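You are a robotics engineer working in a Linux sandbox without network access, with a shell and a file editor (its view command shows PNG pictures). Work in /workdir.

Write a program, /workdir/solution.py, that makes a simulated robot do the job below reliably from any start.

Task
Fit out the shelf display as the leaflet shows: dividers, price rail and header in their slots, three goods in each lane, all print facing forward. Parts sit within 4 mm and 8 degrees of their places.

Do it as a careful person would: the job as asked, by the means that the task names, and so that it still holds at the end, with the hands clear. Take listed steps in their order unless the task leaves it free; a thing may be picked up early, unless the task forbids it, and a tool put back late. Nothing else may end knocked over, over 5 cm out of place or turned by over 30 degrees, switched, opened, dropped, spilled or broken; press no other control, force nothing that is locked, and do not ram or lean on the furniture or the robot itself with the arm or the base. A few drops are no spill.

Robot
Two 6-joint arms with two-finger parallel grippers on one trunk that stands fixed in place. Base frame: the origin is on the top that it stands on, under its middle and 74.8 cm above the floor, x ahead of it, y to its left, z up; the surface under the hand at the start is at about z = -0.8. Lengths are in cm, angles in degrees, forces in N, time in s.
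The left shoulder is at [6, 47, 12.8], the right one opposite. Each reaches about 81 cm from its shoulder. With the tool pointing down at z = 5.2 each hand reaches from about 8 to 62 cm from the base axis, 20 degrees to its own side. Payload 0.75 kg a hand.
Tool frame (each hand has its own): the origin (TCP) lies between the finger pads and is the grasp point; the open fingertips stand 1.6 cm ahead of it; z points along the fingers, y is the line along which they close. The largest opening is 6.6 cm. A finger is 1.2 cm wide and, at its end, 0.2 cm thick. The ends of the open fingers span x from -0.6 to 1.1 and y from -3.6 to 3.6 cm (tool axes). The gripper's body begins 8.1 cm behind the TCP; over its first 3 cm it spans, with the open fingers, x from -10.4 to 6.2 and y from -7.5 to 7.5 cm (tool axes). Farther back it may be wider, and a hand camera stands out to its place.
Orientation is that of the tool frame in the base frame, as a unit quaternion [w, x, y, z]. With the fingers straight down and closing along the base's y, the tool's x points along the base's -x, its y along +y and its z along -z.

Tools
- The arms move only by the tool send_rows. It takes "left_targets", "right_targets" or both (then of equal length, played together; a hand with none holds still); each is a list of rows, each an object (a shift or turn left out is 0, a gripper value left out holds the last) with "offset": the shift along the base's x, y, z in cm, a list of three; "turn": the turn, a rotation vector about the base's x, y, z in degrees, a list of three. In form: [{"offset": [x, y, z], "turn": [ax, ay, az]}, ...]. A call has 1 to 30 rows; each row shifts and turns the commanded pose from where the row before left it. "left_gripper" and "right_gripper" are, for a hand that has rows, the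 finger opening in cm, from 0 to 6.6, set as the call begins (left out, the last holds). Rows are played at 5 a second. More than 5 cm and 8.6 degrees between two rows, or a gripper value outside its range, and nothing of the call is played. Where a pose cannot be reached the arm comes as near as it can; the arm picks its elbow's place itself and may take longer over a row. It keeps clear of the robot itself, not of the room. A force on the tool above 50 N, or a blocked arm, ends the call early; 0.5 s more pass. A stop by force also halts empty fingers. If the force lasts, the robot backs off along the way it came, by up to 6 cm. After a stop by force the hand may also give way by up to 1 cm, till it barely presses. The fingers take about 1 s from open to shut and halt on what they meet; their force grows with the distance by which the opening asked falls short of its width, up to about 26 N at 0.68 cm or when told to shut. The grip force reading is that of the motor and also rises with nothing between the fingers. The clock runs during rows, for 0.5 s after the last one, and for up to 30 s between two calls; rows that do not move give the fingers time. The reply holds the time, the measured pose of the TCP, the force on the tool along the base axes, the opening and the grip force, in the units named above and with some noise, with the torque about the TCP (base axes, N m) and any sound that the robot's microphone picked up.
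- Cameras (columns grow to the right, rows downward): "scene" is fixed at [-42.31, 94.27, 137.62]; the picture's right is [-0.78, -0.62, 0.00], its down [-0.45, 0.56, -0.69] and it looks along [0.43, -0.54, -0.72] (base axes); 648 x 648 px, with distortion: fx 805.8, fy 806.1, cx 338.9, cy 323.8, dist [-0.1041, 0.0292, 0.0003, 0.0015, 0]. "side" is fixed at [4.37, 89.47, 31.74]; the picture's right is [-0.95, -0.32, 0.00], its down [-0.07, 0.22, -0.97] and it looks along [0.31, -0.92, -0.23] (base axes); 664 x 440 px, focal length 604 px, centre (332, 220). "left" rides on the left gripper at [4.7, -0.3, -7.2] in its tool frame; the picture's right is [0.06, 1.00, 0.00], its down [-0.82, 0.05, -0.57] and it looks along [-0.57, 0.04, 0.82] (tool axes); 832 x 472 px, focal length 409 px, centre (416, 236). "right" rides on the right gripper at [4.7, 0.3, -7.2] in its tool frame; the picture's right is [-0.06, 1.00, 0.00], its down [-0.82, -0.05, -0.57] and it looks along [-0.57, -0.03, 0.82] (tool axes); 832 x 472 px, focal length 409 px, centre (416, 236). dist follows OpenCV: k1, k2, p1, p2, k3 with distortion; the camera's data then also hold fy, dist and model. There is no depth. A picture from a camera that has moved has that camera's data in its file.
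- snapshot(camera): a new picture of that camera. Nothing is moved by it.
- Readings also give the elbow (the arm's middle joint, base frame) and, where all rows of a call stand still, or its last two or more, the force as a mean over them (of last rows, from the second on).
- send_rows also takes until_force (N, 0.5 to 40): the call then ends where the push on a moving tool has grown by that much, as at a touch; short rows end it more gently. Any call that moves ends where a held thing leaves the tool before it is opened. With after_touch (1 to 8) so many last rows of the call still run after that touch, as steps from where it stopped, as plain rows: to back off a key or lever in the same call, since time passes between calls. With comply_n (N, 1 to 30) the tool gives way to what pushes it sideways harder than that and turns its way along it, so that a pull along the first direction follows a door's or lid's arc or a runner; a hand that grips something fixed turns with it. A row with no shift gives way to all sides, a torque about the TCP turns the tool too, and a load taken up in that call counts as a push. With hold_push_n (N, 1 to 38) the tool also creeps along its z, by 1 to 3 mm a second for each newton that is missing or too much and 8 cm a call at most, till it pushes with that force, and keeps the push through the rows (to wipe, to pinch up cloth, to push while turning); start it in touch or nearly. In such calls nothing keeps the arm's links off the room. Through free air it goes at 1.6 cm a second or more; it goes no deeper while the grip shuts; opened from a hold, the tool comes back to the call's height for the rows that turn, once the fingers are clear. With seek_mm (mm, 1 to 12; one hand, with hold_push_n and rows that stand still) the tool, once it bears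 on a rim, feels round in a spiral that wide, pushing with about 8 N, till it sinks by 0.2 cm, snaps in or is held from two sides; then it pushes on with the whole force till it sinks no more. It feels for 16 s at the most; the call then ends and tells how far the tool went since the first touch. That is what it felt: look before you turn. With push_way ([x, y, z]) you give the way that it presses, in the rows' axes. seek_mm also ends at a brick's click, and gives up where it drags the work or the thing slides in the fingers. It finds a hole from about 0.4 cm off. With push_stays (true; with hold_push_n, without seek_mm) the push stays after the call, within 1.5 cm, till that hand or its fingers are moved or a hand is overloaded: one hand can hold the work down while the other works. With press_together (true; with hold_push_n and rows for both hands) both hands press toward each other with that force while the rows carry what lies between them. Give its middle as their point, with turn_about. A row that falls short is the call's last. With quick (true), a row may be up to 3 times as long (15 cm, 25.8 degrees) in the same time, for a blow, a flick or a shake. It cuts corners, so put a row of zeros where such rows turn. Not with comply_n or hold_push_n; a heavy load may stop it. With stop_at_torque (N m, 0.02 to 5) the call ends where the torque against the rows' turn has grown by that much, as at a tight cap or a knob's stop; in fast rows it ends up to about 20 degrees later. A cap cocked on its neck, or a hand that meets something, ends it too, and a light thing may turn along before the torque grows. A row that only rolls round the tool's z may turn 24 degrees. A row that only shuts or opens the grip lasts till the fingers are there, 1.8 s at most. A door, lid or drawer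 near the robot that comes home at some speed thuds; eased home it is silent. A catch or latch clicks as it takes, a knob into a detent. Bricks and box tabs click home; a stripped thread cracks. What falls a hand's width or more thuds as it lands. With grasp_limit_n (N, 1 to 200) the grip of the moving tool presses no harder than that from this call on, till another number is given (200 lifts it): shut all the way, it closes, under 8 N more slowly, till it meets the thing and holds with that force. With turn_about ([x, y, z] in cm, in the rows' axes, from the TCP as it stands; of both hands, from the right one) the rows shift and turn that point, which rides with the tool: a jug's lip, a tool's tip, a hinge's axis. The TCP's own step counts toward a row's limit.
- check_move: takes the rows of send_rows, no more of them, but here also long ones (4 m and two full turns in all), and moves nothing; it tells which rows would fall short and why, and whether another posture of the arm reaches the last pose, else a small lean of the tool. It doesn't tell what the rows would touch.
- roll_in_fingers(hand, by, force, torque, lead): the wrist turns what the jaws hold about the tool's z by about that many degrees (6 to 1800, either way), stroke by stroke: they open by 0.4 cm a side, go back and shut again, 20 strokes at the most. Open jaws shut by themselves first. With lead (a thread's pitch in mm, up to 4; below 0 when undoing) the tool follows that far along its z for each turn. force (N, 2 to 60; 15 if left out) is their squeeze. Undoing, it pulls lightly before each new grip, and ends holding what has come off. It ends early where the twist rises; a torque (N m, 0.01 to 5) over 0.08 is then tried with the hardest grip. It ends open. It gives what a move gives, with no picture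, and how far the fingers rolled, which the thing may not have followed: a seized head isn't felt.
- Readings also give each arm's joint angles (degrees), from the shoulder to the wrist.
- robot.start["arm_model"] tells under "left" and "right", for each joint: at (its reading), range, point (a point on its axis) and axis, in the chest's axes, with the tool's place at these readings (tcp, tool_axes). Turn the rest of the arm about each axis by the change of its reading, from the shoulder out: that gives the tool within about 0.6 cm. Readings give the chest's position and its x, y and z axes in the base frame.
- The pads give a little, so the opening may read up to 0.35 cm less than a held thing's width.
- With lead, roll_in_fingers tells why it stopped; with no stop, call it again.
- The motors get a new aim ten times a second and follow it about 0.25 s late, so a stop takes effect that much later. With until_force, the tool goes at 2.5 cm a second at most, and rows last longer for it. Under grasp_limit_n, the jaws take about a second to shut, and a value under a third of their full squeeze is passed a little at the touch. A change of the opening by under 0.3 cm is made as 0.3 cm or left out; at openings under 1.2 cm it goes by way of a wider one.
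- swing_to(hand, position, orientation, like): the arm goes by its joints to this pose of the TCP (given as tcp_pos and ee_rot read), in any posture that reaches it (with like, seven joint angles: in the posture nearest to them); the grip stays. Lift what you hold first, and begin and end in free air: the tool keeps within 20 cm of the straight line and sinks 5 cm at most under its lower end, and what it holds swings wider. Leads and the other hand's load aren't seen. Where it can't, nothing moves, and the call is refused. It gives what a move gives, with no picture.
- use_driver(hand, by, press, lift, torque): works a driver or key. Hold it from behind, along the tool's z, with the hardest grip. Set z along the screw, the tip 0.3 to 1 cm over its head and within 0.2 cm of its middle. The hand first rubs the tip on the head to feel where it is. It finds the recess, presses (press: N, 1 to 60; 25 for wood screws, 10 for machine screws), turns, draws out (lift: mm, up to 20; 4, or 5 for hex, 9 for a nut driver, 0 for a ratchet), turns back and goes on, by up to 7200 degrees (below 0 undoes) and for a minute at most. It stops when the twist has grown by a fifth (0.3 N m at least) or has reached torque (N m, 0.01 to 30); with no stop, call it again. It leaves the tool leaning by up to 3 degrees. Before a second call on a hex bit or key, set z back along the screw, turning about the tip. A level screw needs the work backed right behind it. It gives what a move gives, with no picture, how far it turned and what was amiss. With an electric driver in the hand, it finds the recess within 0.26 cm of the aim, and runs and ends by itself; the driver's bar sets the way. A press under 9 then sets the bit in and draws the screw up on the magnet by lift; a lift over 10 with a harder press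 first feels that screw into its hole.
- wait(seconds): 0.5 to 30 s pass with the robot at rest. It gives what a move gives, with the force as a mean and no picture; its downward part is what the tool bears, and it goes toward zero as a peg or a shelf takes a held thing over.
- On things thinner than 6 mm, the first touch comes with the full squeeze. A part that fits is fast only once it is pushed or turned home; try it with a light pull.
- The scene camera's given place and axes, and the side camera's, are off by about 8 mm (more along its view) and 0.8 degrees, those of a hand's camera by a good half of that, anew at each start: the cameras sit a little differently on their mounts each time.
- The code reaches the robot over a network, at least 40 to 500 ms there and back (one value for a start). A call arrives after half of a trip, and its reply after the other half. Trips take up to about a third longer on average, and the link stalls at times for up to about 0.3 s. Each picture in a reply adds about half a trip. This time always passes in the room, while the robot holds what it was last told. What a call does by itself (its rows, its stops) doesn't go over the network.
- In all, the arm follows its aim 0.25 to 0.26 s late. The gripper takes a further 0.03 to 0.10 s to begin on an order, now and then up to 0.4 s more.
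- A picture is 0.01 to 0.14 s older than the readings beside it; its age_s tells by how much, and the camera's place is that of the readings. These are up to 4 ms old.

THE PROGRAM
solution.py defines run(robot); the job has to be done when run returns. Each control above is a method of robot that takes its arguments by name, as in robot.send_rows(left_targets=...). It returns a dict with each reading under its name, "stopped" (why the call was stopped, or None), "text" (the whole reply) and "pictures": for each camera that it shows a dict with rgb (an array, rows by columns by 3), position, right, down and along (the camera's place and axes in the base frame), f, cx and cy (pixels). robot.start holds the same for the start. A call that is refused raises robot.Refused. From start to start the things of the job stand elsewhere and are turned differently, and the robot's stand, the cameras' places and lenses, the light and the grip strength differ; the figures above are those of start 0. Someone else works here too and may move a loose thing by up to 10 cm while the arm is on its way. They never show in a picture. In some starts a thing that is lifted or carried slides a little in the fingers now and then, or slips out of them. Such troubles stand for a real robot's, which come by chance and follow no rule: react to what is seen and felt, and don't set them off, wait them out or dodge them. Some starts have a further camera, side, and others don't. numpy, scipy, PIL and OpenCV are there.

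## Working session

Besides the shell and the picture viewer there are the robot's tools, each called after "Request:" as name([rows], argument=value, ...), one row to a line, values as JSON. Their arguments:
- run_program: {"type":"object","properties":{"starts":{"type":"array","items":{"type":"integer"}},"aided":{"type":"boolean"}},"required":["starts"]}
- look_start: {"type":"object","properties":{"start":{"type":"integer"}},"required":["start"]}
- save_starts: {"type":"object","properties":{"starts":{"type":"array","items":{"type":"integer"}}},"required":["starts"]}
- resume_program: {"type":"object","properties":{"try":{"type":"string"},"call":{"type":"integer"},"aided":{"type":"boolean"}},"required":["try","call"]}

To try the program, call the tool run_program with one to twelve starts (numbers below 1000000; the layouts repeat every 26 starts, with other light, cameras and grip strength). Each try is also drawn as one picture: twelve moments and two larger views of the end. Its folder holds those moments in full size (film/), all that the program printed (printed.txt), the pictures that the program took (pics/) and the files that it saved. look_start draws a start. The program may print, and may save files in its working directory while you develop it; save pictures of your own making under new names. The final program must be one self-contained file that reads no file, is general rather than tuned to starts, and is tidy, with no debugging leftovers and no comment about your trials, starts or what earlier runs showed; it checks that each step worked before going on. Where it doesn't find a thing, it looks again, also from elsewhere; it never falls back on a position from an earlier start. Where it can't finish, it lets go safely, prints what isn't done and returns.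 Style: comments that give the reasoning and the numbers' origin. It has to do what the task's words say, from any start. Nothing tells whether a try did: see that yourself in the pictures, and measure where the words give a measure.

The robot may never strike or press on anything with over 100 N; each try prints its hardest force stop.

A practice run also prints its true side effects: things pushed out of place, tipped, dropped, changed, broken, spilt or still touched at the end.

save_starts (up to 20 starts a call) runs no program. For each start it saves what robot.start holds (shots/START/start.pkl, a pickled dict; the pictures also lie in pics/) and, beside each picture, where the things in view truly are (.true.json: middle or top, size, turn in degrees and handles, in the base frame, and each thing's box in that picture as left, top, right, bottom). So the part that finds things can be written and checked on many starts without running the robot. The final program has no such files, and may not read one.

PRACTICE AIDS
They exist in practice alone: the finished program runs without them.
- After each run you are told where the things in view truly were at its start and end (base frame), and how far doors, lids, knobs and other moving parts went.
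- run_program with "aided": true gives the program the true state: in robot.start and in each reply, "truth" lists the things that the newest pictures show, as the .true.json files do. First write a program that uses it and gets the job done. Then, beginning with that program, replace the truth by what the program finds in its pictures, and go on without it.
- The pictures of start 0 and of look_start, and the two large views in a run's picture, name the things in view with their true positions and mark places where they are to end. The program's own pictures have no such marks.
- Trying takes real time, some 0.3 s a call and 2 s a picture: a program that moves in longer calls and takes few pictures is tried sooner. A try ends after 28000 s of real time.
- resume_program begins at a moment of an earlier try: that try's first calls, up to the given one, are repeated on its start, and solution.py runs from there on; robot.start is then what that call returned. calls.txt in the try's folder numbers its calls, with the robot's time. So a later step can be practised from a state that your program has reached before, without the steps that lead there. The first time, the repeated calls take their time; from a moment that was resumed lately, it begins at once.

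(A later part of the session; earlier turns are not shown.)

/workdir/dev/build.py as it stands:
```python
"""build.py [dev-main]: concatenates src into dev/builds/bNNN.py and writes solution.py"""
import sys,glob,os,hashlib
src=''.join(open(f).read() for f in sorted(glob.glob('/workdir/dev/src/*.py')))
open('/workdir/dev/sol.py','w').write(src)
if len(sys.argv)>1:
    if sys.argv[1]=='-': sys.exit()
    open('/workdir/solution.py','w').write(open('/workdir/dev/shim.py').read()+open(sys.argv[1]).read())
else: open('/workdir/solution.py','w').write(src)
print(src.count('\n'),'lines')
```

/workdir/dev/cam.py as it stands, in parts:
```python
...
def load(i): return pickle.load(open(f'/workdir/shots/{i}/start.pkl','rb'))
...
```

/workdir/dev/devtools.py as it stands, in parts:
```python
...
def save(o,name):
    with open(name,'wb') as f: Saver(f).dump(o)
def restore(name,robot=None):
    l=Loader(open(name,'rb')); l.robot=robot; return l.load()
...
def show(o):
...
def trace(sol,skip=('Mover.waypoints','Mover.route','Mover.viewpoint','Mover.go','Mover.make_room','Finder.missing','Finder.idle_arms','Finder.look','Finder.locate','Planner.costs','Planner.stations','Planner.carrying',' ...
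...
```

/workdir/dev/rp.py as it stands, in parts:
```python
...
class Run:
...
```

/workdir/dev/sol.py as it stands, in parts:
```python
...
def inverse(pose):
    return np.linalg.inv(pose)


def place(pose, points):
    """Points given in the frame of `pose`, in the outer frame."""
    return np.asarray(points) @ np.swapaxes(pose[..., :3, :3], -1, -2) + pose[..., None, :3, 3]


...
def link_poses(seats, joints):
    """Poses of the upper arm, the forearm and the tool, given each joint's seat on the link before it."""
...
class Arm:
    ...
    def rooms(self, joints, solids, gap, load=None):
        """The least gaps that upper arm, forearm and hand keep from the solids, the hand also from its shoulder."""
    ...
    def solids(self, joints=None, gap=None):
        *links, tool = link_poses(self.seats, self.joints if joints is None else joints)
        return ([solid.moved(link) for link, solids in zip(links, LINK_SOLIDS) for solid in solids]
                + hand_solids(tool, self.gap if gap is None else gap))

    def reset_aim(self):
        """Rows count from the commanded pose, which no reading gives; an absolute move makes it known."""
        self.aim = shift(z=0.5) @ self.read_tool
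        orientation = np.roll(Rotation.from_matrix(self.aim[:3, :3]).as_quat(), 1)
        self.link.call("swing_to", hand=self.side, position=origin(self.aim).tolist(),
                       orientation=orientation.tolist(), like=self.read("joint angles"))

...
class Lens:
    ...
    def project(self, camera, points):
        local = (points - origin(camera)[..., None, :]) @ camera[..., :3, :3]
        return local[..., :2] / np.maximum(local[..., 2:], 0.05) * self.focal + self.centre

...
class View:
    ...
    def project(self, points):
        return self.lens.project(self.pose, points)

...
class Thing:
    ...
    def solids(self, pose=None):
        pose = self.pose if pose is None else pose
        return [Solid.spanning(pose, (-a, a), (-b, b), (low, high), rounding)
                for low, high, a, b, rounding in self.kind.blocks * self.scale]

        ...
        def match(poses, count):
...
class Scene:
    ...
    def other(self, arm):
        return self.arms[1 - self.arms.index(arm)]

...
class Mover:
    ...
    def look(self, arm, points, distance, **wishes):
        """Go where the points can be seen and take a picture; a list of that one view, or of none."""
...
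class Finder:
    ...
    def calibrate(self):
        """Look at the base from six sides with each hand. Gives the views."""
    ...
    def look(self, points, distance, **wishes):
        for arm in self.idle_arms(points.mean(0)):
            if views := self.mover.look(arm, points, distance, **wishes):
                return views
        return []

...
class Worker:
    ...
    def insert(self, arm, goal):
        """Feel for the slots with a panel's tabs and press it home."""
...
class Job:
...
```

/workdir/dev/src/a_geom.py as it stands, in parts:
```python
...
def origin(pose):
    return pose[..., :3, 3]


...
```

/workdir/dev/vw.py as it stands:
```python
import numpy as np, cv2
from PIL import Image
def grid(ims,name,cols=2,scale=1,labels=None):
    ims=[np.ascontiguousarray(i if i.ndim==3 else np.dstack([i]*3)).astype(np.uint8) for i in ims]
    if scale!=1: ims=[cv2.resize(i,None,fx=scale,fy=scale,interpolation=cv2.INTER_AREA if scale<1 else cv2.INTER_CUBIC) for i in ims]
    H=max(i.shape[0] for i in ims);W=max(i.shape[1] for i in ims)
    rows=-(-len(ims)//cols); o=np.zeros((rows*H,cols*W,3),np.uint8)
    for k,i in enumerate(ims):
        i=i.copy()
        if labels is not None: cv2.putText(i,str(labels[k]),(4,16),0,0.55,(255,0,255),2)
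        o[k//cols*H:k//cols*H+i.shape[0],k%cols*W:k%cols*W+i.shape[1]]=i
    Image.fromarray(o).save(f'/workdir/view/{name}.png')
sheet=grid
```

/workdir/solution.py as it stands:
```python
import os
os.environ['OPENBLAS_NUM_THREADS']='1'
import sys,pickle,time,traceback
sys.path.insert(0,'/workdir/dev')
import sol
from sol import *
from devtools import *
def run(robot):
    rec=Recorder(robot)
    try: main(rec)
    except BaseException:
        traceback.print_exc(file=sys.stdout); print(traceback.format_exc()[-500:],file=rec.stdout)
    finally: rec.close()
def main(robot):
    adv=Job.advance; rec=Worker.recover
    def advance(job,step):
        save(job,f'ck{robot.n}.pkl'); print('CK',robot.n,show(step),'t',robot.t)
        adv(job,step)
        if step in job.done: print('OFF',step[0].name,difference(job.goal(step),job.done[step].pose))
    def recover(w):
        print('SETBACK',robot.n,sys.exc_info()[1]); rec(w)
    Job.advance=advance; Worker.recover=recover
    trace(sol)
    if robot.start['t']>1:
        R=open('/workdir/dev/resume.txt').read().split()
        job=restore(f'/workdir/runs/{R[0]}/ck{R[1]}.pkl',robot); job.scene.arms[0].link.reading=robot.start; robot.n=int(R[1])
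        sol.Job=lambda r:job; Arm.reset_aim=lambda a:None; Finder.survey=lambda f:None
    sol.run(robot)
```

```bash
cd /workdir/runs; for k in 0 1 2 3; do echo == $k; grep -E '^(SETBACK|calls|Stopped|The disp|Trace)' 023_start$k/out.txt | cut -c1-130 | awk '{k=$3" "$4" "$5" "$6; if(k!=p)print; else printf "."; p=k}'; done
```

```text
== 0
The display is fitted out.
calls 920 t 2136.4 real 1395 cpu 73
== 1
SETBACK 287 something holds the right hand up
SETBACK 450 the tabs of the price rail miss their slots
SETBACK 711 the right arm stopped: out of reach
SETBACK 723 the right arm finds no free way
SETBACK 739 the right arm stopped: out of reach
.SETBACK 785 the right arm finds no free way
.........SETBACK 818 something holds the right hand up
.calls 844 t 2098.2 real 1521 cpu 182
== 2
SETBACK 591 a can is not where it was
SETBACK 672 not found: 1 x can
...............calls 1669 t 4230.0 real 2512 cpu 301
== 3
SETBACK 302 the right arm stopped: stopped in row 13 (right hand): the arm was blocked (upper arm on something outside); the comma
..SETBACK 763 something holds the left hand up
SETBACK 864 something holds the right hand up
SETBACK 867 the left arm stopped: out of reach
...............SETBACK 912 the robot refused send_rows: row 1 steps farther than a row can; nothing moved
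.SETBACK 918 the right arm stopped: stopped in row 9 (right hand): the arm was blocked (hand on the other arm); the commanded pose 
calls 927 t 2055.9 real 1348 cpu 69
```

```bash
cd /workdir/dev; cat lg.py | head -20; grep -n SETBACK ../runs/023_start3/out.txt | head -3 | cut -c1-60; python3 lg.py 023_start3 300 303; python3 lg.py 023_start3 858 872 | cut -c1-260; grep -E '^ *(85[0-9]|86[0-9])-' ../runs/023_start3/out.txt | cut -c1-200
```

```text
"""lg.py RUN a b: readings of calls a..b in calibrated frame"""
import sys,pickle,glob,re
sys.path.insert(0,'/workdir/dev')
import sol
from sol import *
from devtools import *
run=sys.argv[1]; a,b=int(sys.argv[2]),int(sys.argv[3])
log=pickle.load(open(f'/workdir/runs/{run}/log.pkl','rb'))
ck=sorted(glob.glob(f'/workdir/runs/{run}/ck*.pkl'),key=lambda f:int(re.findall(r'ck(\d+)',f)[0]))[0]
job=restore(ck); arms={x.side:x for x in job.scene.arms}
for n,name,args,r in log:
    if a<=n<=b:
        if name!='send_rows': print(n,name,args); continue
        side='left' if 'left_targets' in args else 'right'; A=arms[side]; A.link.reading=r
        rows=args[side+'_targets']
        print(n,side,len(rows),'d',np.sum([x['offset'] for x in rows],0),'->',show(A.tool),'F',r[side+'_force'],'gap',r[side+'_finger_gap'],r[side+'_grasp_force'],'t',r['t'],r['stopped'] or '',{k:v for k,v in args.items() if 'targets' not in k} or '', r.get('sound') or '')
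391:SETBACK 302 the right arm stopped: stopped in row 13 (ri
648:SETBACK 562 the right arm stopped: out of reach
662:SETBACK 566 the right arm stopped: out of reach
300 right 1 d [0. 0. 0.] -> <25.78 -23.77 8.01 h-49.6 l160.0> F [1.4, -0.3, 4.5] gap 5.02 10.4 t 713.8  {'grasp_limit_n': 12, 'right_gripper': 0.0} 
301 right 11 d [0.5  0.22 4.93] -> <25.74 -23.81 12.08 h-50.2 l160.1> F [-0.8, 0.1, -2.9] gap 5.02 9.4 t 716.7   
302 right 13 d [-0.03 -0.06 12.49] -> <25.82 -22.74 23.78 h-36.7 l160.0> F [-2.5, -3.2, -1.8] gap 5.02 9.6 t 721.2 stopped in row 13 (right hand): the arm was blocked (upper arm on something outside); the commanded pose is now the measured one  
303 wait {'seconds': 1.5}
858 right 5 d [-0.17  0.04  0.98] -> <28.49 2.40 15.49 h-144.3 l171.0> F [0.6, 2.0, -2.4] gap 4.94 10.6 t 1945.0   
859 right 7 d [-0.07 -0.1  -3.86] -> <29.11 2.39 14.49 h-134.7 l168.3> F [4.0, 2.9, 13.1] gap 4.98 11.8 t 1947.2   
860 snapshot {'camera': 'left'}
861 snapshot {'camera': 'right'}
862 right 9 d [-0.48  0.16  1.02] -> <28.89 2.21 14.42 h-137.7 l159.6> F [3.6, 3.2, 7.7] gap 4.95 10.9 t 1950.3   
863 right 7 d [-0.17  0.55 -1.38] -> <29.14 2.66 14.20 h-138.7 l159.2> F [2.8, -2.4, 11.0] gap 4.93 10.4 t 1952.4   
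864 right 7 d [-0.42 -0.5  -1.41] -> <29.12 2.32 13.73 h-141.5 l159.5> F [5.4, 3.1, 15.9] gap 4.99 12.5 t 1954.5   
865 wait {'seconds': 1.5}
867 left 23 d [31.46 33.83  6.56] -> <18.80 7.09 26.25 h-79.0 l144.1> F [-0.8, 3.6, -2.0] gap 6.6 0.1 t 1958.7   
868 wait {'seconds': 1.5}
870 left 21 d [26.86 32.23  7.5 ] -> <18.79 7.09 26.24 h-79.3 l144.2> F [-1.0, 3.1, -1.5] gap 6.6 0.1 t 1962.4   
871 wait {'seconds': 1.5}
 852-858     put right <28.98 2.70 4.85 h5.0 l0.0> -> None 
 859-860     snap left -> 860_left 
 860-861     snap right -> 861_right 
 861-861      fit can<29.71 3.05 3.87 h4.4 l2.5> [860_left,861_right] #(6, 6) [35] -> 0.577 <28.49 2.23 4.03 h4.5 l7.0> 
 861-861     measure_hold right [860_left,861_right] -> None 
 861-864     put right <29.18 2.72 1.75 h5.0 l0.0> -> !! Setback('something holds the right hand up') 
 865-865   rise left -> None 
 865-866   rise right -> !! Setback('the robot refused send_rows: row 1 steps farther than a row can; nothing moved') 
 864-866  recover  -> None 
 866-866   choose can <29.18 2.72 1.35 h5.0 l0.0> -> can<29.88 2.99 3.30 h5.3 l2.3> 
 866-866   plan can<29.88 2.99 3.30 h5.3 l2.3> <29.18 2.72 1.35 h5.0 l0.0> -> [1.323,[right,<-0.59 -0.26 10.46 h-152.8 l161.6>,4.983,0.000],None,None] 
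 866-866    plan can<29.88 2.99 3.30 h5.3 l2.3> <29.18 2.72 1.35 h5.0 l0.0> -> [1.323,[right,<-0.59 -0.26 10.46 h-152.8 l161.6>,4.983,0.000],None,None] 
 866-866     roomiest can<29.88 2.99 3.30 h5.3 l2.3> <29.18 2.72 1.35 h5.0 l0.0> -> <28.98 2.70 1.35 h5.0 l0.0> 
 866-867       park left -> !! Setback('the left arm stopped: out of reach') 
 866-867      come_over right <26.42 2.22 11.81 h-147.8 l161.6> -> !! Setback('the left arm stopped: out of reach') 
 866-867     bring right <29.18 2.72 1.35 h5.0 l0.0> <26.99 2.52 8.85 h5.0 l0.0> -> !! Setback('the left arm stopped: out of reach') 
 866-867    set_down right <29.18 2.72 1.35 h5.0 l0.0> -> !! Setback('the left arm stopped: out of reach') 
 866-867   carry can<29.88 2.99 3.30 h5.3 l2.3> <29.18 2.72 1.35 h5.0 l0.0> -> !! Setback('the left arm stopped: out of reach') 
 866-867  advance [can,-5.130,0.000,0,0] -> !! Setback('the left arm stopped: out of reach') 
 868-868   rise left -> None 
 868-869   rise right -> !! Setback('the robot refused send_rows: row 1 steps farther than a row can; nothing moved') 
 867-869  recover  -> None 
 869-869   choose can <29.18 2.72 1.35 h5.0 l0.0> -> can<29.88 2.99 3.30 h5.3 l2.3> 
 869-869   plan can<29.88 2.99 3.30 h5.3 l2.3> <29.18 2.72 1.35 h5.0 l0.0> -> [1.323,[right,<-0.59 -0.26 10.46 h-152.8 l161.6>,4.983,0.000],None,None] 
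 869-869    plan can<29.88 2.99 3.30 h5.3 l2.3> <29.18 2.72 1.35 h5.0 l0.0> -> [1.323,[right,<-0.59 -0.26 10.46 h-152.8 l161.6>,4.983,0.000],None,None] 
 869-869     roomiest can<29.88 2.99 3.30 h5.3 l2.3> <29.18 2.72 1.35 h5.0 l0.0> -> <28.98 2.70 1.35 h5.0 l0.0> 
 869-870       park left -> !! Setback('the left arm stopped: out of reach') 
 869-870      come_over right <26.42 2.22 11.81 h-147.8 l161.6> -> !! Setback('the left arm stopped: out of reach') 
 869-870     bring right <29.18 2.72 1.35 h5.0 l0.0> <26.99 2.52 8.85 h5.0 l0.0> -> !! Setback('the left arm stopped: out of reach') 
 869-870    set_down right <29.18 2.72 1.35 h5.0 l0.0> -> !! Setback('the left arm stopped: out of reach') 
 869-870   carry can<29.88 2.99 3.30 h5.3 l2.3> <29.18 2.72 1.35 h5.0 l0.0> -> !! Setback('the left arm stopped: out of reach') 
 869-870  advance [can,-5.130,0.000,0,0] -> !! Setback('the left arm stopped: out of reach') 
```

View /workdir/runs/023_start3/film.png

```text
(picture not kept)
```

```bash
cd /workdir/dev; cat > tx.py <<'EOF'
"""tx.py RUN n...: notes in the reply texts, joints, elbow in bench frame"""
import sys,pickle,glob,re
sys.path.insert(0,'/workdir/dev')
from sol import *
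from devtools import *
run=sys.argv[1]
log=pickle.load(open(f'/workdir/runs/{run}/log.pkl','rb'))
ck=sorted(glob.glob(f'/workdir/runs/{run}/ck*.pkl'),key=lambda f:int(re.findall(r'ck(\d+)',f)[0]))[0]
job=restore(ck); B=inverse(job.scene.bench)
for n,name,args,r in log:
    if str(n) in sys.argv[2:]:
        print(n,[l[:330] for l in r['text'].split('\n') if not re.match(r'(t:|left_|right_|chest|.*so far|.*hardest|truly|truth)',l) and l])
        side='left' if 'left_targets' in args else 'right'
        A=[a for a in job.scene.arms if a.side==side][0]; A.link.reading=r
        up=link_poses(A.seats,A.joints)[0]
        print('   ',side,A.joints,'elbow corners(bench)',place(B@up,[[-3,-5,33],[9,-5,33]]).ravel(),'base',place(up,[[-3,-5,33]]).ravel(), 'bench',show(job.scene.bench))
EOF
python3 tx.py 023_start3 302 562 566 867 918; python3 tx.py 023_start1 711 739; python3 tx.py 022_start9 636
```

```text
302 ["right joints allow a turn about the tool's z of: [80.0, -260.0]", 'the right upper arm leant on something, up to 51 N', 'stopped in row 13 (right hand): the arm was blocked (upper arm on something outside); the commanded pose is now the measured one']
    right [40.24 -7.83 99.48 15.21 92.13 90.85] elbow corners(bench) [-36.   -56.16  45.33 -26.15 -49.51  47.  ] base [  3.48 -55.89  45.02] bench <34.48 3.18 -0.31 h5.0 l0.0>
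562 ['right hand out of reach, approached as far as the arm can: row 1 (row 1: joint 5 at its end (1 is at the shoulder); short by 0.7 cm and 1.0 degrees)', "right joints allow a turn about the tool's z of: [280.0, -60.0]"]
    right [  75.4    36.69   28.12   16.59  125.88 -107.71] elbow corners(bench) [-21.77 -33.42  41.39 -18.35 -24.4   34.26] base [ 15.68 -32.    41.08] bench <34.48 3.18 -0.31 h5.0 l0.0>
566 ['right hand out of reach, approached as far as the arm can: row 1 (row 1: the arm is stretched; short by 1.0 cm and 1.0 degrees)', "right joints allow a turn about the tool's z of: [190.0, -150.0]"]
    right [ 74.7   37.52  16.75  -3.55 108.32 -19.97] elbow corners(bench) [-21.45 -33.18  41.14 -17.95 -24.29  33.87] base [ 15.99 -31.73  40.83] bench <34.48 3.18 -0.31 h5.0 l0.0>
867 ['left hand out of reach, approached as far as the arm can: row 3 (row 3: the arm would meet the other arm; short by 0.4 cm and 0.0 degrees)', "left joints allow a turn about the tool's z of: [150.0, 0.0]"]
    left [-83.41  -6.    97.53  26.87  64.21 -92.43] elbow corners(bench) [-29.82  52.68  45.66 -29.47  40.75  46.92] base [ 0.22 53.08 45.35] bench <34.48 3.18 -0.31 h5.0 l0.0>
918 ["right joints allow a turn about the tool's z of: [320.0, -30.0]", 'stopped in row 9 (right hand): the arm was blocked (hand on the other arm); the commanded pose is now the measured one']
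    right [  70.48   19.91   73.76  -13.22   65.47 -145.32] elbow corners(bench) [-24.44 -42.43  45.15 -19.54 -32.25  41.11] base [ 13.8  -41.21  44.85] bench <34.48 3.18 -0.31 h5.0 l0.0>
711 ["right hand out of reach, approached as far as the arm can: row 10 (row 10: the arm would meet the robot's body; short by 0.4 cm and 0.0 degrees)", "right joints allow a turn about the tool's z of: [90.0, 0.0]"]
    right [-27.97 -33.46 153.3   22.82  63.76  78.2 ] elbow corners(bench) [-50.24 -37.87  39.15 -41.48 -42.71  45.77] base [-14.79 -41.82  38.61] bench <34.73 -3.01 -0.53 h1.1 l0.0>
739 ["right hand out of reach, approached as far as the arm can: row 10 (row 10: the arm would meet the robot's body; short by 0.3 cm and 0.0 degrees)", "right joints allow a turn about the tool's z of: [90.0, 0.0]"]
    right [-27.63 -34.28 153.46  22.44  63.55  80.06] elbow corners(bench) [-50.6  -37.81  38.84 -41.89 -42.56  45.61] base [-15.15 -41.77  38.31] bench <34.73 -3.01 -0.53 h1.1 l0.0>
636 ["right joints allow a turn about the tool's z of: [280.0, -60.0]", 'the right upper arm leant on something, up to 44 N', 'stopped in row 13 (right hand): the arm was blocked (upper arm on something outside); the commanded pose is now the measured one']
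    right [  17.51  -26.08  110.48  -24.58   81.4  -108.92] elbow corners(bench) [-46.61 -53.62  41.23 -36.18 -50.92  46.52] base [ -9.15 -56.77  41.18] bench <33.76 -0.14 -0.05 h3.8 l0.0>
```

```bash
cd /workdir/dev; cat rp.py | head -40; cat > m_sign.py <<'EOF'
def main(robot):
    trace(sol)
    job=Job(robot)
    for a in job.scene.arms: a.reset_aim()
    job.finder.calibrate(); save(job,f'ck{robot.n}.pkl')
    S=job.scene; R=S.arms[1]; V=[]
    for tgt,az,d,el in (((-20,-56,36),(80,100),(25,32),(0,20)),((-20,-56,36),(30,50),(25,35),(0,20)),((-20,-56,36),(8,20),(25,35),(5,25)),((-42,-56,40),(55,80),(38,50),(0,20)),((-20,-58,10),(50,80),(35,45),(20,40))):
        P=place(S.bench,np.array([tgt])+np.random.default_rng(0).normal(size=(10,3))*3)
        V+=job.mover.look(R,P,d,elevation=el,azimuth=az) or job.mover.look(S.arms[0],P,(d[0],d[1]+25),elevation=el,azimuth=az)
    save((S,V),'sign.pkl')
EOF
python3 build.py m_sign.py
```

```text
"""Replay helpers: rebuild views and truth of a finished run."""
import sys,pickle,glob,re,os
sys.path.insert(0,'/workdir/dev')
import sol
from sol import *
from devtools import *
from vw import sheet
class Run:
    def __init__(s,run):
        s.dir=f'/workdir/runs/{run}'; s.log={n:(name,a,r) for n,name,a,r in pickle.load(open(s.dir+'/log.pkl','rb'))}
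        s.cks=sorted(int(re.findall(r'ck(\d+)',f)[0]) for f in glob.glob(s.dir+'/ck*.pkl'))
    def job(s,n):
        s.j=restore(f'{s.dir}/ck{max([c for c in s.cks if c<=n] or s.cks[:1])}.pkl'); return s.j
    def reading(s,n):
        while 'left_tcp_pos' not in s.log[n][2]: n-=1
        return s.log[n][2]
    def view(s,n):
        side=s.log[n][1]['camera']; sc=s.j.scene; arm=[a for a in sc.arms if a.side==side][0]; arm.link.reading=s.reading(n)
        f=f'{s.dir}/own/{n:03d}_{side}.png'; rgb=np.ascontiguousarray(cv2.imread(f)[...,::-1]); PATHS[finger(rgb)]=f
        P=arm.read_tool@arm.given_mount
        return View(arm,dict(rgb=rgb,position=origin(P),right=P[:3,0],down=P[:3,1],along=P[:3,2]),arm.gap,sc.other(arm).solids())
    def truth(s,n,kind=None):
        return [t for t in s.log[n][2].get('truth') or [] if kind is None or NAMES.get(t['name'])==kind]
def overlay(v,things,screens=(),crop=False,z=2,reach=.3):
    im=cv2.resize(np.clip(v.rgb*1.2,0,255).astype(np.uint8),None,fx=z,fy=z); allp=[]
    P=lambda q:tuple(((q+.5)*z-.5).round().astype(int).tolist())
    for t in things:
        pts=place(t.pose,t.kind.shape.outline(origin(inverse(t.pose)@v.pose)/t.scale)[0]*t.scale); pts=v.project(pts[v.sees(pts,screens)]); allp+=list(pts)
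        for q in pts: cv2.circle(im,P(q),2,(0,255,255),-1)
    if crop:
        if allp: lo=np.maximum(np.min(allp,0)-35,0).astype(int)*z; hi=(np.max(allp,0)+35).astype(int)*z; im=im[lo[1]:hi[1],lo[0]:hi[0]]
        f=min(1,400/max(im.shape)); im=cv2.resize(im,None,fx=f,fy=f,interpolation=cv2.INTER_AREA)
    return im
2002 lines
```

Request:
run_program(starts=[3,9,2], aided=true)

```text
start 3: the program ran to its end; ended at 110 s after 38 calls; force stops 0; side effects: none; picture: runs/024_start3/film.png
truly, at the start (base frame, cm): shelf divider middle [25.9, 37.6, 3.5], turned 5.0 degrees; shelf divider middle [26.2, 33.5, 3.5], turned 5.0 degrees; shelf divider middle [26.6, 29.4, 3.5], turned 5.0 degrees; shelf divider middle [26.9, 25.2, 3.5], turned 5.0 degrees; price rail middle [38.9, 32.5, 2.3], turned -85.0 degrees; header board middle [43.8, 32.9, 10.8], turned -85.0 degrees; dish soap bottle middle [30.1, -39.7, 7.2], turned 22.0 degrees; dish soap bottle middle [18.6, -32.7, 7.2], turned 168.0 degrees; dish soap bottle middle [25.1, -23.5, 7.2], turned -139.0 degrees; scouring powder can middle [12.8, -2.8, 6.0], turned 63.0 degrees; scouring powder can middle [35.0, -18.1, 6.0], turned 138.0 degrees; scouring powder can middle [44.6, -17.6, 6.0], turned 58.0 degrees; soap pad box middle [43.4, -39.8, 5.0], turned -13.0 degrees; soap pad box middle [20.1, -14.4, 5.0], turned 56.0 degrees; soap pad box middle [52.7, -33.8, 5.0], turned -7.0 degrees; leaflet middle [59.5, 2.1, 12.9], turned -85.0 degrees
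truly, at the end (base frame, cm): shelf divider middle [25.9, 37.6, 3.5], turned 5.0 degrees; shelf divider middle [26.2, 33.5, 3.5], turned 5.0 degrees; shelf divider middle [26.6, 29.4, 3.5], turned 5.0 degrees; shelf divider middle [26.9, 25.2, 3.5], turned 5.0 degrees; price rail middle [38.9, 32.5, 2.3], turned -85.0 degrees; header board middle [43.8, 32.9, 10.8], turned -85.0 degrees; dish soap bottle middle [30.1, -39.7, 7.2], turned 22.0 degrees; dish soap bottle middle [18.6, -32.7, 7.2], turned 168.0 degrees; dish soap bottle middle [25.1, -23.5, 7.2], turned -139.0 degrees; scouring powder can middle [12.8, -2.8, 6.0], turned 63.0 degrees; scouring powder can middle [35.0, -18.1, 6.0], turned 138.0 degrees; scouring powder can middle [44.6, -17.6, 6.0], turned 58.0 degrees; soap pad box middle [43.4, -39.8, 5.0], turned -13.0 degrees; soap pad box middle [20.1, -14.4, 5.0], turned 56.0 degrees; soap pad box middle [52.7, -33.8, 5.0], turned -7.0 degrees

start 9: the program ran to its end; ended at 146 s after 45 calls; force stops 0; side effects: none; picture: runs/024_start9/film.png
truly, at the start (base frame, cm): shelf divider middle [26.4, 34.6, 3.5], turned 3.0 degrees; shelf divider middle [26.6, 30.5, 3.5], turned 3.0 degrees; shelf divider middle [26.8, 26.5, 3.5], turned 3.0 degrees; shelf divider middle [27.0, 22.4, 3.5], turned 3.0 degrees; price rail middle [39.2, 29.2, 2.4], turned -87.0 degrees; header board middle [44.1, 29.5, 10.6], turned -87.0 degrees; dish soap bottle middle [28.3, -43.7, 7.1], turned -178.0 degrees; dish soap bottle middle [47.3, -31.7, 7.1], turned -159.0 degrees; dish soap bottle middle [17.7, -6.7, 7.1], turned 32.0 degrees; scouring powder can middle [21.2, -35.9, 6.0], turned -148.0 degrees; scouring powder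 can middle [39.6, -36.4, 6.0], turned -163.0 degrees; scouring powder can middle [44.7, -47.8, 6.0], turned -103.0 degrees; soap pad box middle [26.6, -23.8, 4.9], turned 74.0 degrees; soap pad box middle [34.5, -18.1, 4.9], turned 130.0 degrees; soap pad box middle [44.4, -22.4, 4.9], turned -145.0 degrees; leaflet middle [60.5, -3.8, 12.9], turned -88.0 degrees
truly, at the end (base frame, cm): shelf divider middle [26.4, 34.6, 3.5], turned 3.0 degrees; shelf divider middle [26.6, 30.5, 3.5], turned 3.0 degrees; shelf divider middle [26.8, 26.5, 3.5], turned 3.0 degrees; shelf divider middle [27.0, 22.4, 3.5], turned 3.0 degrees; price rail middle [39.2, 29.2, 2.4], turned -87.0 degrees; header board middle [44.1, 29.5, 10.6], turned -87.0 degrees; dish soap bottle middle [28.3, -43.7, 7.1], turned -178.0 degrees; dish soap bottle middle [47.3, -31.7, 7.1], turned -159.0 degrees; dish soap bottle middle [17.7, -6.7, 7.1], turned 32.0 degrees; scouring powder can middle [21.2, -35.9, 6.0], turned -148.0 degrees; scouring powder can middle [39.6, -36.4, 6.0], turned -163.0 degrees; scouring powder can middle [44.7, -47.8, 6.0], turned -103.0 degrees; soap pad box middle [26.6, -23.8, 4.9], turned 74.0 degrees; soap pad box middle [34.5, -18.1, 4.9], turned 130.0 degrees

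start 2: the program ran to its end; ended at 128 s after 43 calls; force stops 0; side effects: none; picture: runs/024_start2/film.png
truly, at the start (base frame, cm): shelf divider middle [33.5, 27.6, 2.7], turned -1.0 degrees; shelf divider middle [33.4, 23.8, 2.7], turned -1.0 degrees; shelf divider middle [33.3, 20.0, 2.7], turned -1.0 degrees; shelf divider middle [33.3, 16.2, 2.7], turned -1.0 degrees; price rail middle [46.1, 21.6, 1.7], turned -91.0 degrees; header board middle [50.6, 21.6, 9.4], turned -91.0 degrees; dish soap bottle middle [16.5, -5.7, 6.1], turned -24.0 degrees; dish soap bottle middle [40.0, -55.4, 6.1], turned -110.0 degrees; dish soap bottle middle [29.1, -56.2, 6.1], turned -100.0 degrees; scouring powder can middle [39.1, -30.4, 5.0], turned 133.0 degrees; scouring powder can middle [13.6, -21.3, 5.0], turned 179.0 degrees; scouring powder can middle [24.7, -14.7, 5.0], turned 71.0 degrees; soap pad box middle [24.9, -30.7, 4.1], turned -27.0 degrees; soap pad box middle [48.2, -30.6, 4.1], turned 77.0 degrees; soap pad box middle [41.4, -38.2, 4.1], turned -112.0 degrees; leaflet middle [63.3, -10.7, 13.5], turned -91.0 degrees
truly, at the end (base frame, cm): shelf divider middle [33.5, 27.6, 2.7], turned -1.0 degrees; shelf divider middle [33.4, 23.8, 2.7], turned -1.0 degrees; shelf divider middle [33.3, 20.0, 2.7], turned -1.0 degrees; shelf divider middle [33.3, 16.2, 2.7], turned -1.0 degrees; price rail middle [46.1, 21.6, 1.7], turned -91.0 degrees; header board middle [50.6, 21.6, 9.4], turned -91.0 degrees; dish soap bottle middle [16.5, -5.7, 6.1], turned -24.0 degrees; dish soap bottle middle [40.0, -55.4, 6.1], turned -110.0 degrees; dish soap bottle middle [29.1, -56.2, 6.1], turned -100.0 degrees; scouring powder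 can middle [39.1, -30.4, 5.0], turned 133.0 degrees; scouring powder can middle [13.6, -21.3, 5.0], turned 179.0 degrees; scouring powder can middle [24.7, -14.7, 5.0], turned 71.0 degrees; soap pad box middle [24.9, -30.7, 4.1], turned -27.0 degrees; soap pad box middle [48.2, -30.6, 4.1], turned 77.0 degrees; soap pad box middle [41.4, -38.2, 4.1], turned -112.0 degrees
```

```bash
cd /workdir/dev; cat > t21.py <<'EOF'
from rp import *
ims=[]
for k in (3,9,2):
    S,V=restore(f'/workdir/runs/024_start{k}/sign.pkl'); print(k,[origin(inverse(S.bench)@v.pose).round() for v in V])
    row=[]
    for v in V[:4]:
        im=v.rgb.copy()
        for a,b,c in (((-16,-56,30),(-16,-56,70),(255,0,0)),((-16,-56,30),(-80,-56,30),(255,0,0)),((-40,-59,0),(36,-59,0),(0,255,0))):
            for q in v.project(place(S.bench,np.linspace(a,b,41))):
                if abs(q).max()<2000: cv2.circle(im,tuple(q.astype(int).tolist()),4,c,-1)
        row.append(cv2.resize(im,(374,212),interpolation=cv2.INTER_AREA))
    ims.append(np.hstack(row+[row[0]*0]*(4-len(row))))
cv2.imwrite('/workdir/view/a.png',np.vstack(ims)[...,::-1])
EOF
python3 t21.py
```

```text
3 [array([-13.,  -3.,  43.]), array([-22.,   3.,  48.]), array([ -5., -32.,  28.])]
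9 [array([-16.,  -0.,  39.]), array([-20.,  -0.,  43.]), array([ -1., -33.,  29.])]
2 [array([-18.,  -0.,  37.]), array([-29.,   4.,  44.]), array([ -5., -28.,  24.])]
```

View /workdir/view/a.png

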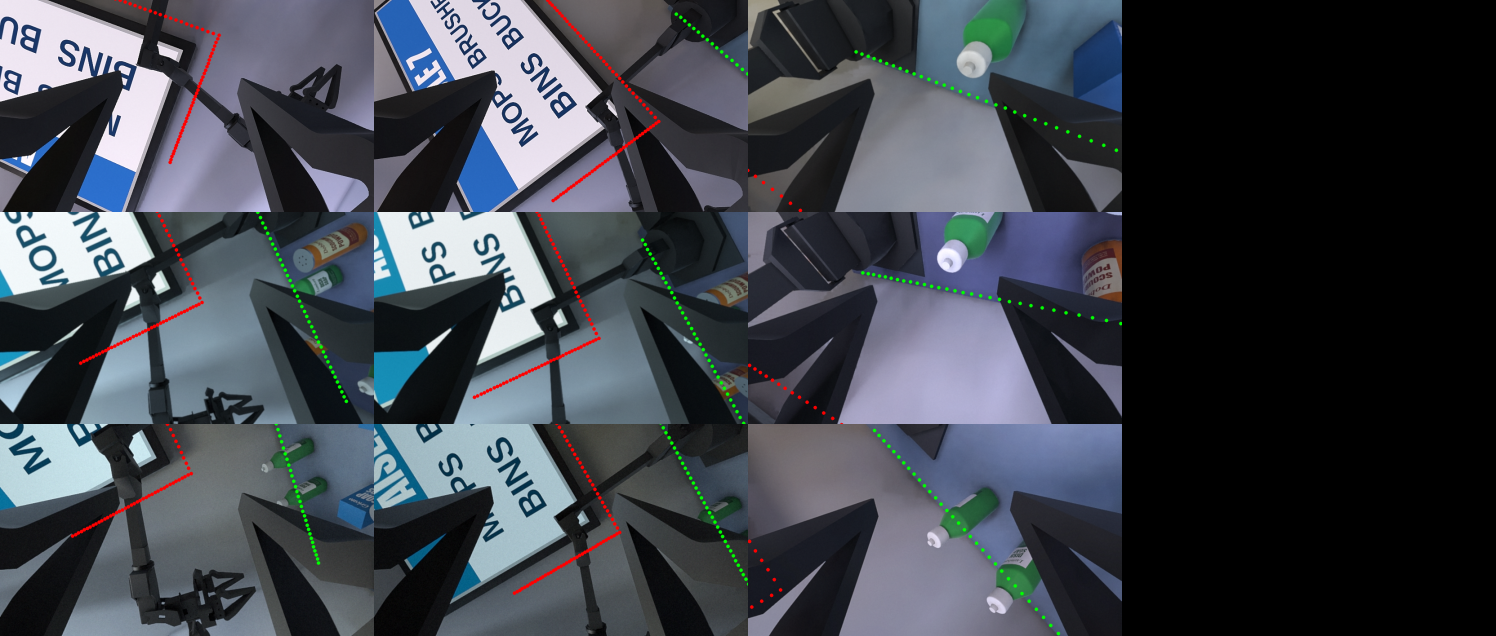

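```bash
cd /workdir/dev; cat > t22.py <<'EOF'
from rp import *
import os
for d in sorted(glob.glob('/workdir/runs/02[23]_*')):
    R=Run(os.path.basename(d)); 
    if not R.cks: continue
    S=R.job(0).scene; A=S.arms[1]; B=inverse(S.bench); rows=[]; prev=None
    for n,(name,a,r) in R.log.items():
        if 'right_tcp_pos' not in r: continue
        A.link.reading=r; q=A.joints
        if 'right_targets' in a:
            c=place(B@link_poses(A.seats,q)[0],[[-3,-5,33]])[0]
            rows.append((c[1],n,c[0],c[2],q[0],q[1],'leant' in r['text']))
            if 'leant' in r['text']: print('  LEANT',d[-10:],n,re.findall(r'the .* leant.*',r['text']),prev,q,len(a['right_targets']),np.sum([x['offset'] for x in a['right_targets']],0),r['right_force'])
        prev=q
    print(d[-10:],'shoulder',place(B,[A.shoulder])[0],[np.round(x,1).tolist() for x in sorted(rows)[:2]])
EOF
python3 t22.py
```

```text
022_start0 shoulder [-30.44 -46.78  13.61] [[-55.5, 49.0, -28.0, 45.9, 70.2, -6.7, 0.0], [-55.0, 46.0, -27.9, 46.0, 69.4, -5.8, 0.0]]
22_start17 shoulder [-17.61 -39.88  12.87] [[-55.4, 287.0, -23.7, 41.8, 38.1, -23.4, 0.0], [-55.3, 258.0, -27.9, 40.8, 27.6, -27.1, 0.0]]
  LEANT 22_start21 83 ['the right upper arm leant on something, up to 8 N'] [  7.14 -42.69  95.74  26.8   93.7  -98.4 ] [ 42.89  -5.84  68.03  10.57 108.37  65.72] 30 [ 5.07 13.75 -4.14] [-2.3, -2.2, -3.3]
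22_start21 shoulder [-27.92 -43.64  13.62] [[-55.8, 442.0, -27.5, 45.0, 62.4, -14.0, 0.0], [-55.4, 761.0, -36.6, 43.9, 28.6, -19.2, 0.0]]
022_start3 shoulder [-32.74 -47.5   13.08] [[-55.5, 62.0, -32.1, 45.6, 59.6, -5.1, 0.0], [-54.0, 39.0, -38.3, 45.4, 17.0, -6.4, 0.0]]
022_start7 shoulder [-34.07 -39.4   12.98] [[-48.6, 35.0, -35.7, 45.1, 62.9, -8.9, 0.0], [-48.0, 34.0, -34.8, 45.3, 64.8, -7.4, 0.0]]
  LEANT 022_start9 636 ['the right upper arm leant on something, up to 44 N'] [ 11.52 -37.67 115.25 -14.92 107.8  -81.5 ] [  17.51  -26.08  110.48  -24.58   81.4  -108.92] 28 [27.57 19.37  1.8 ] [2.0, 1.2, 1.8]
022_start9 shoulder [-30.84 -44.89  12.85] [[-56.3, 162.0, -35.7, 44.0, 49.4, -15.4, 0.0], [-54.4, 608.0, -34.9, 44.8, 44.8, -11.3, 0.0]]
023_start0 shoulder [-30.47 -46.71  13.58] [[-57.3, 514.0, -30.9, 45.3, 59.1, -10.6, 0.0], [-57.1, 677.0, -32.5, 45.3, 50.9, -10.8, 0.0]]
023_start1 shoulder [-29.55 -43.44  13.33] [[-54.4, 544.0, -33.0, 44.8, 48.3, -13.0, 0.0], [-54.3, 241.0, -33.8, 44.7, 44.7, -13.4, 0.0]]
023_start2 shoulder [-32.09 -40.39  13.47] [[-55.4, 695.0, -28.8, 43.2, 82.4, -20.9, 0.0], [-54.8, 1505.0, -30.7, 43.7, 74.4, -19.1, 0.0]]
  LEANT 023_start3 296 ['the right upper arm leant on something, up to 12 N'] [  8.16  19.44  86.09  42.12 112.03 113.38] [ 38.6   -8.79 111.97  15.62  80.23  84.11] 19 [-11.83   5.69  -2.85] [3.0, 2.6, 1.5]
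  LEANT 023_start3 298 ['the right upper arm leant on something, up to 19 N'] [ 38.6   -8.79 111.97  15.62  80.23  84.11] [ 38.76  -8.62 114.66  16.25  76.94  83.07] 6 [-0.12  0.21 -2.05] [0.3, 0.5, 1.5]
  LEANT 023_start3 302 ['the right upper arm leant on something, up to 51 N'] [ 38.61  -5.59 120.21  17.03  68.91  80.37] [40.24 -7.83 99.48 15.21 92.13 90.85] 13 [-0.03 -0.06 12.49] [-2.5, -3.2, -1.8]
  LEANT 023_start3 418 ['the right upper arm leant on something, up to 27 N'] [ 53.06  32.78  56.84  10.69  63.23 150.77] [ 1.67  8.16 87.09 31.09 83.41 19.56] 22 [  5.94 -41.16   4.65] [-0.6, 0.7, -0.8]
  LEANT 023_start3 419 ['the right upper arm leant on something, up to 51 N'] [ 1.67  8.16 87.09 31.09 83.41 19.56] [  1.63   8.16  84.71  25.57  87.14 -13.09] 11 [-0.07 -2.7  -0.79] [-0.9, 0.5, 0.3]
  LEANT 023_start3 420 ['the right upper arm leant on something, up to 10 N'] [  1.63   8.16  84.71  25.57  87.14 -13.09] [ 6.56  4.77 82.17 12.1  96.08  7.65] 9 [-3.57 -1.27  2.74] [0.3, -0.4, -1.7]
  LEANT 023_start3 714 ['the right upper arm leant on something, up to 11 N'] [ 57.42  12.3   86.14 -30.24 114.7  -90.9 ] [ 19.9  -11.18 112.41  -4.53  90.18   3.91] 30 [  0.05 -14.51  -3.77] [5.5, 2.2, 1.4]
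  LEANT 023_start3 715 ['the right upper arm leant on something, up to 8 N'] [ 19.9  -11.18 112.41  -4.53  90.18   3.91] [ 19.9  -11.18 112.41  -4.53  90.18   3.91] 1 [0. 0. 0.] [5.2, 2.2, 1.1]
  LEANT 023_start3 717 ['the right upper arm leant on something, up to 9 N'] [ 19.9  -11.18 112.41  -4.53  90.18   3.91] [ 18.78 -10.47 114.88  -4.48  86.41   3.42] 6 [ 0.35 -0.32 -2.28] [0.5, 0.4, 1.4]
023_start3 shoulder [-32.72 -47.52  13.11] [[-56.3, 296.0, -36.7, 45.2, 38.6, -8.8, 1.0], [-56.3, 298.0, -36.6, 45.2, 38.8, -8.6, 1.0]]
```

```bash
cd /workdir/dev; cat > t22.py <<'EOF'
from rp import *
import os
P=[];L=[];N=[]
for d in sorted(glob.glob('/workdir/runs/02[23]_*')):
    R=Run(os.path.basename(d)); 
    if not R.cks: continue
    S=R.job(0).scene; A=S.arms[1]; B=inverse(S.bench); prev=None
    for n,(name,a,r) in R.log.items():
        if 'right_tcp_pos' not in r: continue
        A.link.reading=r; q=A.joints
        if 'right_targets' in a:
            P.append(B@link_poses(A.seats,np.linspace(prev,q,7))[0]); L.append('upper arm leant' in r['text']); N.append((d[-10:],n))
        prev=q
P=np.array(P);L=np.array(L)
for cx in (-1,1,2,3,4,5):
  for cy in (4,5):
    y=place(P,[[cx,-cy,32],[8,-cy,32]])[...,1].min((1,2)); print(cx,cy,'contact',np.sort(y[L])[[0,1,-3,-2,-1]],'free',np.sort(y[~L])[:6])
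y=place(P,[[-1.5,-1.5,32]])[...,1].min((1,2)); print(np.sort(y[L]),np.sort(y[~L])[:6])
EOF
python3 t22.py; grep -l leant /dev/null; python3 - <<'EOF'
import pickle,glob,re,collections
C=collections.Counter()
for f in glob.glob('/workdir/runs/023_*/log.pkl'):
    for n,name,a,r in pickle.load(open(f,'rb')):
        for l in r['text'].split('\n'):
            if l and not re.match(r'(t:|left_|right_|chest|.*joints allow)',l): C[re.sub(r'[-\d.]+','#',l)[:150]]+=1
for k,v in C.most_common(): print(v,k)
EOF
```

```text
-1 4 contact [-54.36 -54.36 -52.79 -52.78 -52.11] free [-54.92 -54.92 -54.88 -54.87 -54.75 -54.75]
-1 5 contact [-55.2  -55.2  -53.79 -53.78 -53.08] free [-55.55 -55.55 -55.49 -55.49 -55.43 -55.43]
1 4 contact [-53.53 -53.3  -52.79 -52.78 -51.68] free [-53.54 -53.43 -53.43 -53.38 -53.31 -53.31]
1 5 contact [-54.45 -54.14 -53.79 -53.78 -52.65] free [-54.5  -54.33 -54.11 -54.1  -54.09 -53.99]
2 4 contact [-53.19 -52.79 -52.71 -52.48 -51.48] free [-53.27 -53.11 -52.72 -52.71 -52.7  -52.67]
2 5 contact [-54.1  -53.79 -53.61 -53.31 -52.45] free [-54.24 -54.08 -53.66 -53.66 -53.57 -53.57]
3 4 contact [-52.85 -52.79 -52.24 -51.92 -51.29] free [-53.01 -52.91 -52.67 -52.67 -52.41 -52.41]
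3 5 contact [-53.79 -53.79 -53.08 -52.75 -52.27] free [-53.97 -53.89 -53.66 -53.66 -53.41 -53.41]
4 4 contact [-52.79 -52.79 -51.71 -51.37 -51.1 ] free [-52.75 -52.72 -52.67 -52.67 -52.41 -52.41]
4 5 contact [-53.79 -53.79 -52.56 -52.2  -52.08] free [-53.73 -53.7  -53.66 -53.66 -53.41 -53.41]
5 4 contact [-52.79 -52.79 -51.18 -50.93 -50.82] free [-52.67 -52.67 -52.57 -52.53 -52.41 -52.41]
5 5 contact [-53.79 -53.79 -52.03 -51.91 -51.64] free [-53.66 -53.66 -53.56 -53.51 -53.41 -53.41]
[-52.51 -52.51 -52.35 -52.19 -51.12 -51.1  -51.1  -49.8  -49.55 -49.55 -49.55] [-53.92 -53.92 -53.75 -53.75 -53.56 -53.55]
1142 taken
512 hardest press of base, trunk or arm so far: # N
512 stops so far: #
15 left hand out of reach, approached as far as the arm can: row # (row #: the arm would meet the other arm; short by # cm and # degrees)
9 the right upper arm leant on something, up to # N
3 right hand out of reach, approached as far as the arm can: row # (row #: the arm would meet the robot's body; short by # cm and # degrees)
3 right hand out of reach, approached as far as the arm can: row # (row #: the arm is stretched; short by # cm and # degrees)
3 stopped in row # (right hand): the arm was blocked (upper arm on something outside); the commanded pose is now the measured one
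2 right hand out of reach, approached as far as the arm can: row # (row #: joint # at its end (# is at the shoulder); short by # cm and # degrees)
1 right hand out of reach, approached as far as the arm can: row # (row #: the arm can't take that pose from this posture; short by # cm and # degrees)
1 stopped in row # (right hand): the arm was blocked (hand on the other arm); the commanded pose is now the measured one
```

```bash
cd /workdir/dev; cat > t23.py <<'EOF'
from rp import *
import os
O=[];Bd=[]
for d in sorted(glob.glob('/workdir/runs/02[23]_*')):
    R=Run(os.path.basename(d)); 
    if not R.cks: continue
    S=R.job(0).scene; last=''
    for n,(name,a,r) in R.log.items():
        if name!='send_rows': continue
        A=S.arms['right_targets' in a]; A.link.reading=r; q=A.joints; ot=S.other(A)
        ro=A.rooms(q,ot.solids(),A.gap); rb=A.rooms(q,S.robot,A.gap)
        m=re.findall(r'row \d+: (.*?); short',r['text'])
        if m:
            if m!=last: print(d[-10:],n,A.side,m,'q',q.round(),'other',ro,ot.rooms(ot.joints,A.solids(),ot.gap),'body',rb,show(A.tool),show(ot.tool) if 'other' in m[0] else '')
            last=m
        else: O.append(ro.min()); Bd.append(rb.min())
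print(np.sort(O)[:60:3],np.sort(Bd)[:60:3])
EOF
python3 t23.py; grep -E '^ *(56[0-9]|55[89])-' ../runs/023_start3/out.txt | cut -c1-180 | head -12;  python3 lg.py 023_start3 559 566 | cut -c1-150
```

```text
023_start1 711 right ["the arm would meet the robot's body"] q [-28. -33. 153.  23.  64.  78.] other [4.   3.   2.85] [4. 3. 3.] body [4.   3.   2.14] <21.64 -47.43 7.42 h-115.1 l159.7> 
023_start2 1587 right ["the arm can't take that pose from this posture"] q [ -51.  -56.  105.   -5.  110. -114.] other [4. 3. 3.] [4. 3. 3.] body [4. 3. 3.] <10.43 -54.21 35.80 h180.0 l157.2> 
023_start2 1596 right ['the arm is stretched'] q [-15.  45.  18.  43.  99. 119.] other [4. 3. 3.] [4. 3. 3.] body [4. 3. 3.] <63.74 -48.84 29.45 h-121.7 l134.9> 
023_start3 529 right ['the arm is stretched'] q [  79.   57.   19.  -51.   88. -111.] other [4.  3.  2.3] [4.   3.   2.49] body [4. 3. 3.] <33.05 10.15 19.00 h-175.6 l130.5> 
023_start3 562 right ['joint 5 at its end (1 is at the shoulder)'] q [  75.   37.   28.   17.  126. -108.] other [4. 3. 3.] [4. 3. 3.] body [4.   3.   2.59] <13.10 -1.48 27.54 h-161.3 l159.4> 
023_start3 566 right ['the arm is stretched'] q [ 75.  38.  17.  -4. 108. -20.] other [4. 3. 3.] [4. 3. 3.] body [4. 3. 3.] <21.17 4.11 31.73 h57.8 l161.4> 
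023_start3 867 left ['the arm would meet the other arm'] q [-83.  -6.  98.  27.  64. -92.] other [4. 3. 3.] [4.   2.9  2.23] body [4. 3. 3.] <18.80 7.09 26.25 h-79.0 l144.1> <29.13 2.30 13.65 h-142.5 l159.7>
023_start3 925 right ['joint 5 at its end (1 is at the shoulder)'] q [ 35.  48.  23.   7. 125.  41.] other [4. 3. 3.] [4. 3. 3.] body [4. 3. 3.] <45.10 -17.11 19.18 h3.5 l161.0> 
[-0.44  0.69  0.81  0.84  0.98  1.12  1.13  1.14  1.19  1.22  1.26  1.31  1.37  1.53  1.57  1.63  1.65  1.67  1.69  1.7 ] [0.94 1.16 2.03 2.09 2.12 2.13 2.2  2.23 2.27 2.3  2.34 2.35 2.37 2.39 2.41 2.41 2.44 2.48 2.54 2.58]
 558-560     rise right -> None 
 560-560    plan can<13.08 -1.85 16.40 h150.5 l1.2> <34.48 3.18 1.35 h5.0 l0.0> -> [2.179,[right,<0.06 0.06 10.85 h45.0 l160.0>,4.983,0.000],None,None] 
 560-560     roomiest can<13.08 -1.85 16.40 h150.5 l1.2> <34.48 3.18 1.35 h5.0 l0.0> -> <34.19 3.15 1.35 h5.0 l0.0> 
 560-561       park left -> None 
 560-562      come_over right <32.25 3.05 12.20 h50.0 l160.0> -> !! Setback('the right arm stopped: out of reach') 
 560-562     bring right <34.48 3.18 1.35 h5.0 l0.0> <32.19 2.98 8.85 h5.0 l0.0> -> !! Setback('the right arm stopped: out of reach') 
 560-562    set_down right <34.48 3.18 1.35 h5.0 l0.0> -> !! Setback('the right arm stopped: out of reach') 
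 563-563   rise left -> None 
 563-563   rise right -> None 
 562-563  recover  -> None 
 563-563   choose can <34.48 3.18 1.35 h5.0 l0.0> -> can<13.11 -1.63 16.69 h149.4 l1.0> 
 563-563   plan can<13.11 -1.63 16.69 h149.4 l1.0> <34.48 3.18 1.35 h5.0 l0.0> -> [2.179,[right,<0.06 0.06 10.85 h45.0 l160.0>,4.983,0.000],None,None] 
559 right 11 d [-0.11  0.12  4.45] -> <12.88 -2.65 14.04 h-156.7 l159.1> F [0.0, 0.6, -4.1] gap 4.95 10.8 t 1304.3   
560 right 14 d [-0.22  0.74 12.11] -> <13.10 -1.67 27.25 h-159.8 l159.2> F [1.2, 3.3, -0.3] gap 4.95 11.5 t 1307.9   
561 left 27 d [ 9.71 23.57  8.35] -> <45.72 40.42 32.71 h-33.9 l170.7> F [-0.2, 0.1, -3.0] gap 6.6 0.1 t 1314.2   
562 right 29 d [3.06 5.03 5.47] -> <13.10 -1.48 27.54 h-161.3 l159.4> F [-1.4, -7.9, -6.2] gap 4.95 10.5 t 1315.2   
563 wait {'seconds': 1.5}
564 right 30 d [7.88 4.63 6.21] -> <20.58 3.48 33.16 h63.0 l160.2> F [-0.9, -3.5, -4.5] gap 4.95 10.8 t 1324.3   
565 right 2 d [0. 0. 0.] -> <20.58 3.47 33.19 h63.0 l160.2> F [-0.8, -3.8, -4.5] gap 4.95 11.1 t 1325.5   
566 right 17 d [12.31  0.3  -8.33] -> <21.17 4.11 31.73 h57.8 l161.4> F [-0.9, -3.5, -3.9] gap 4.95 10.6 t 1326.4   
```

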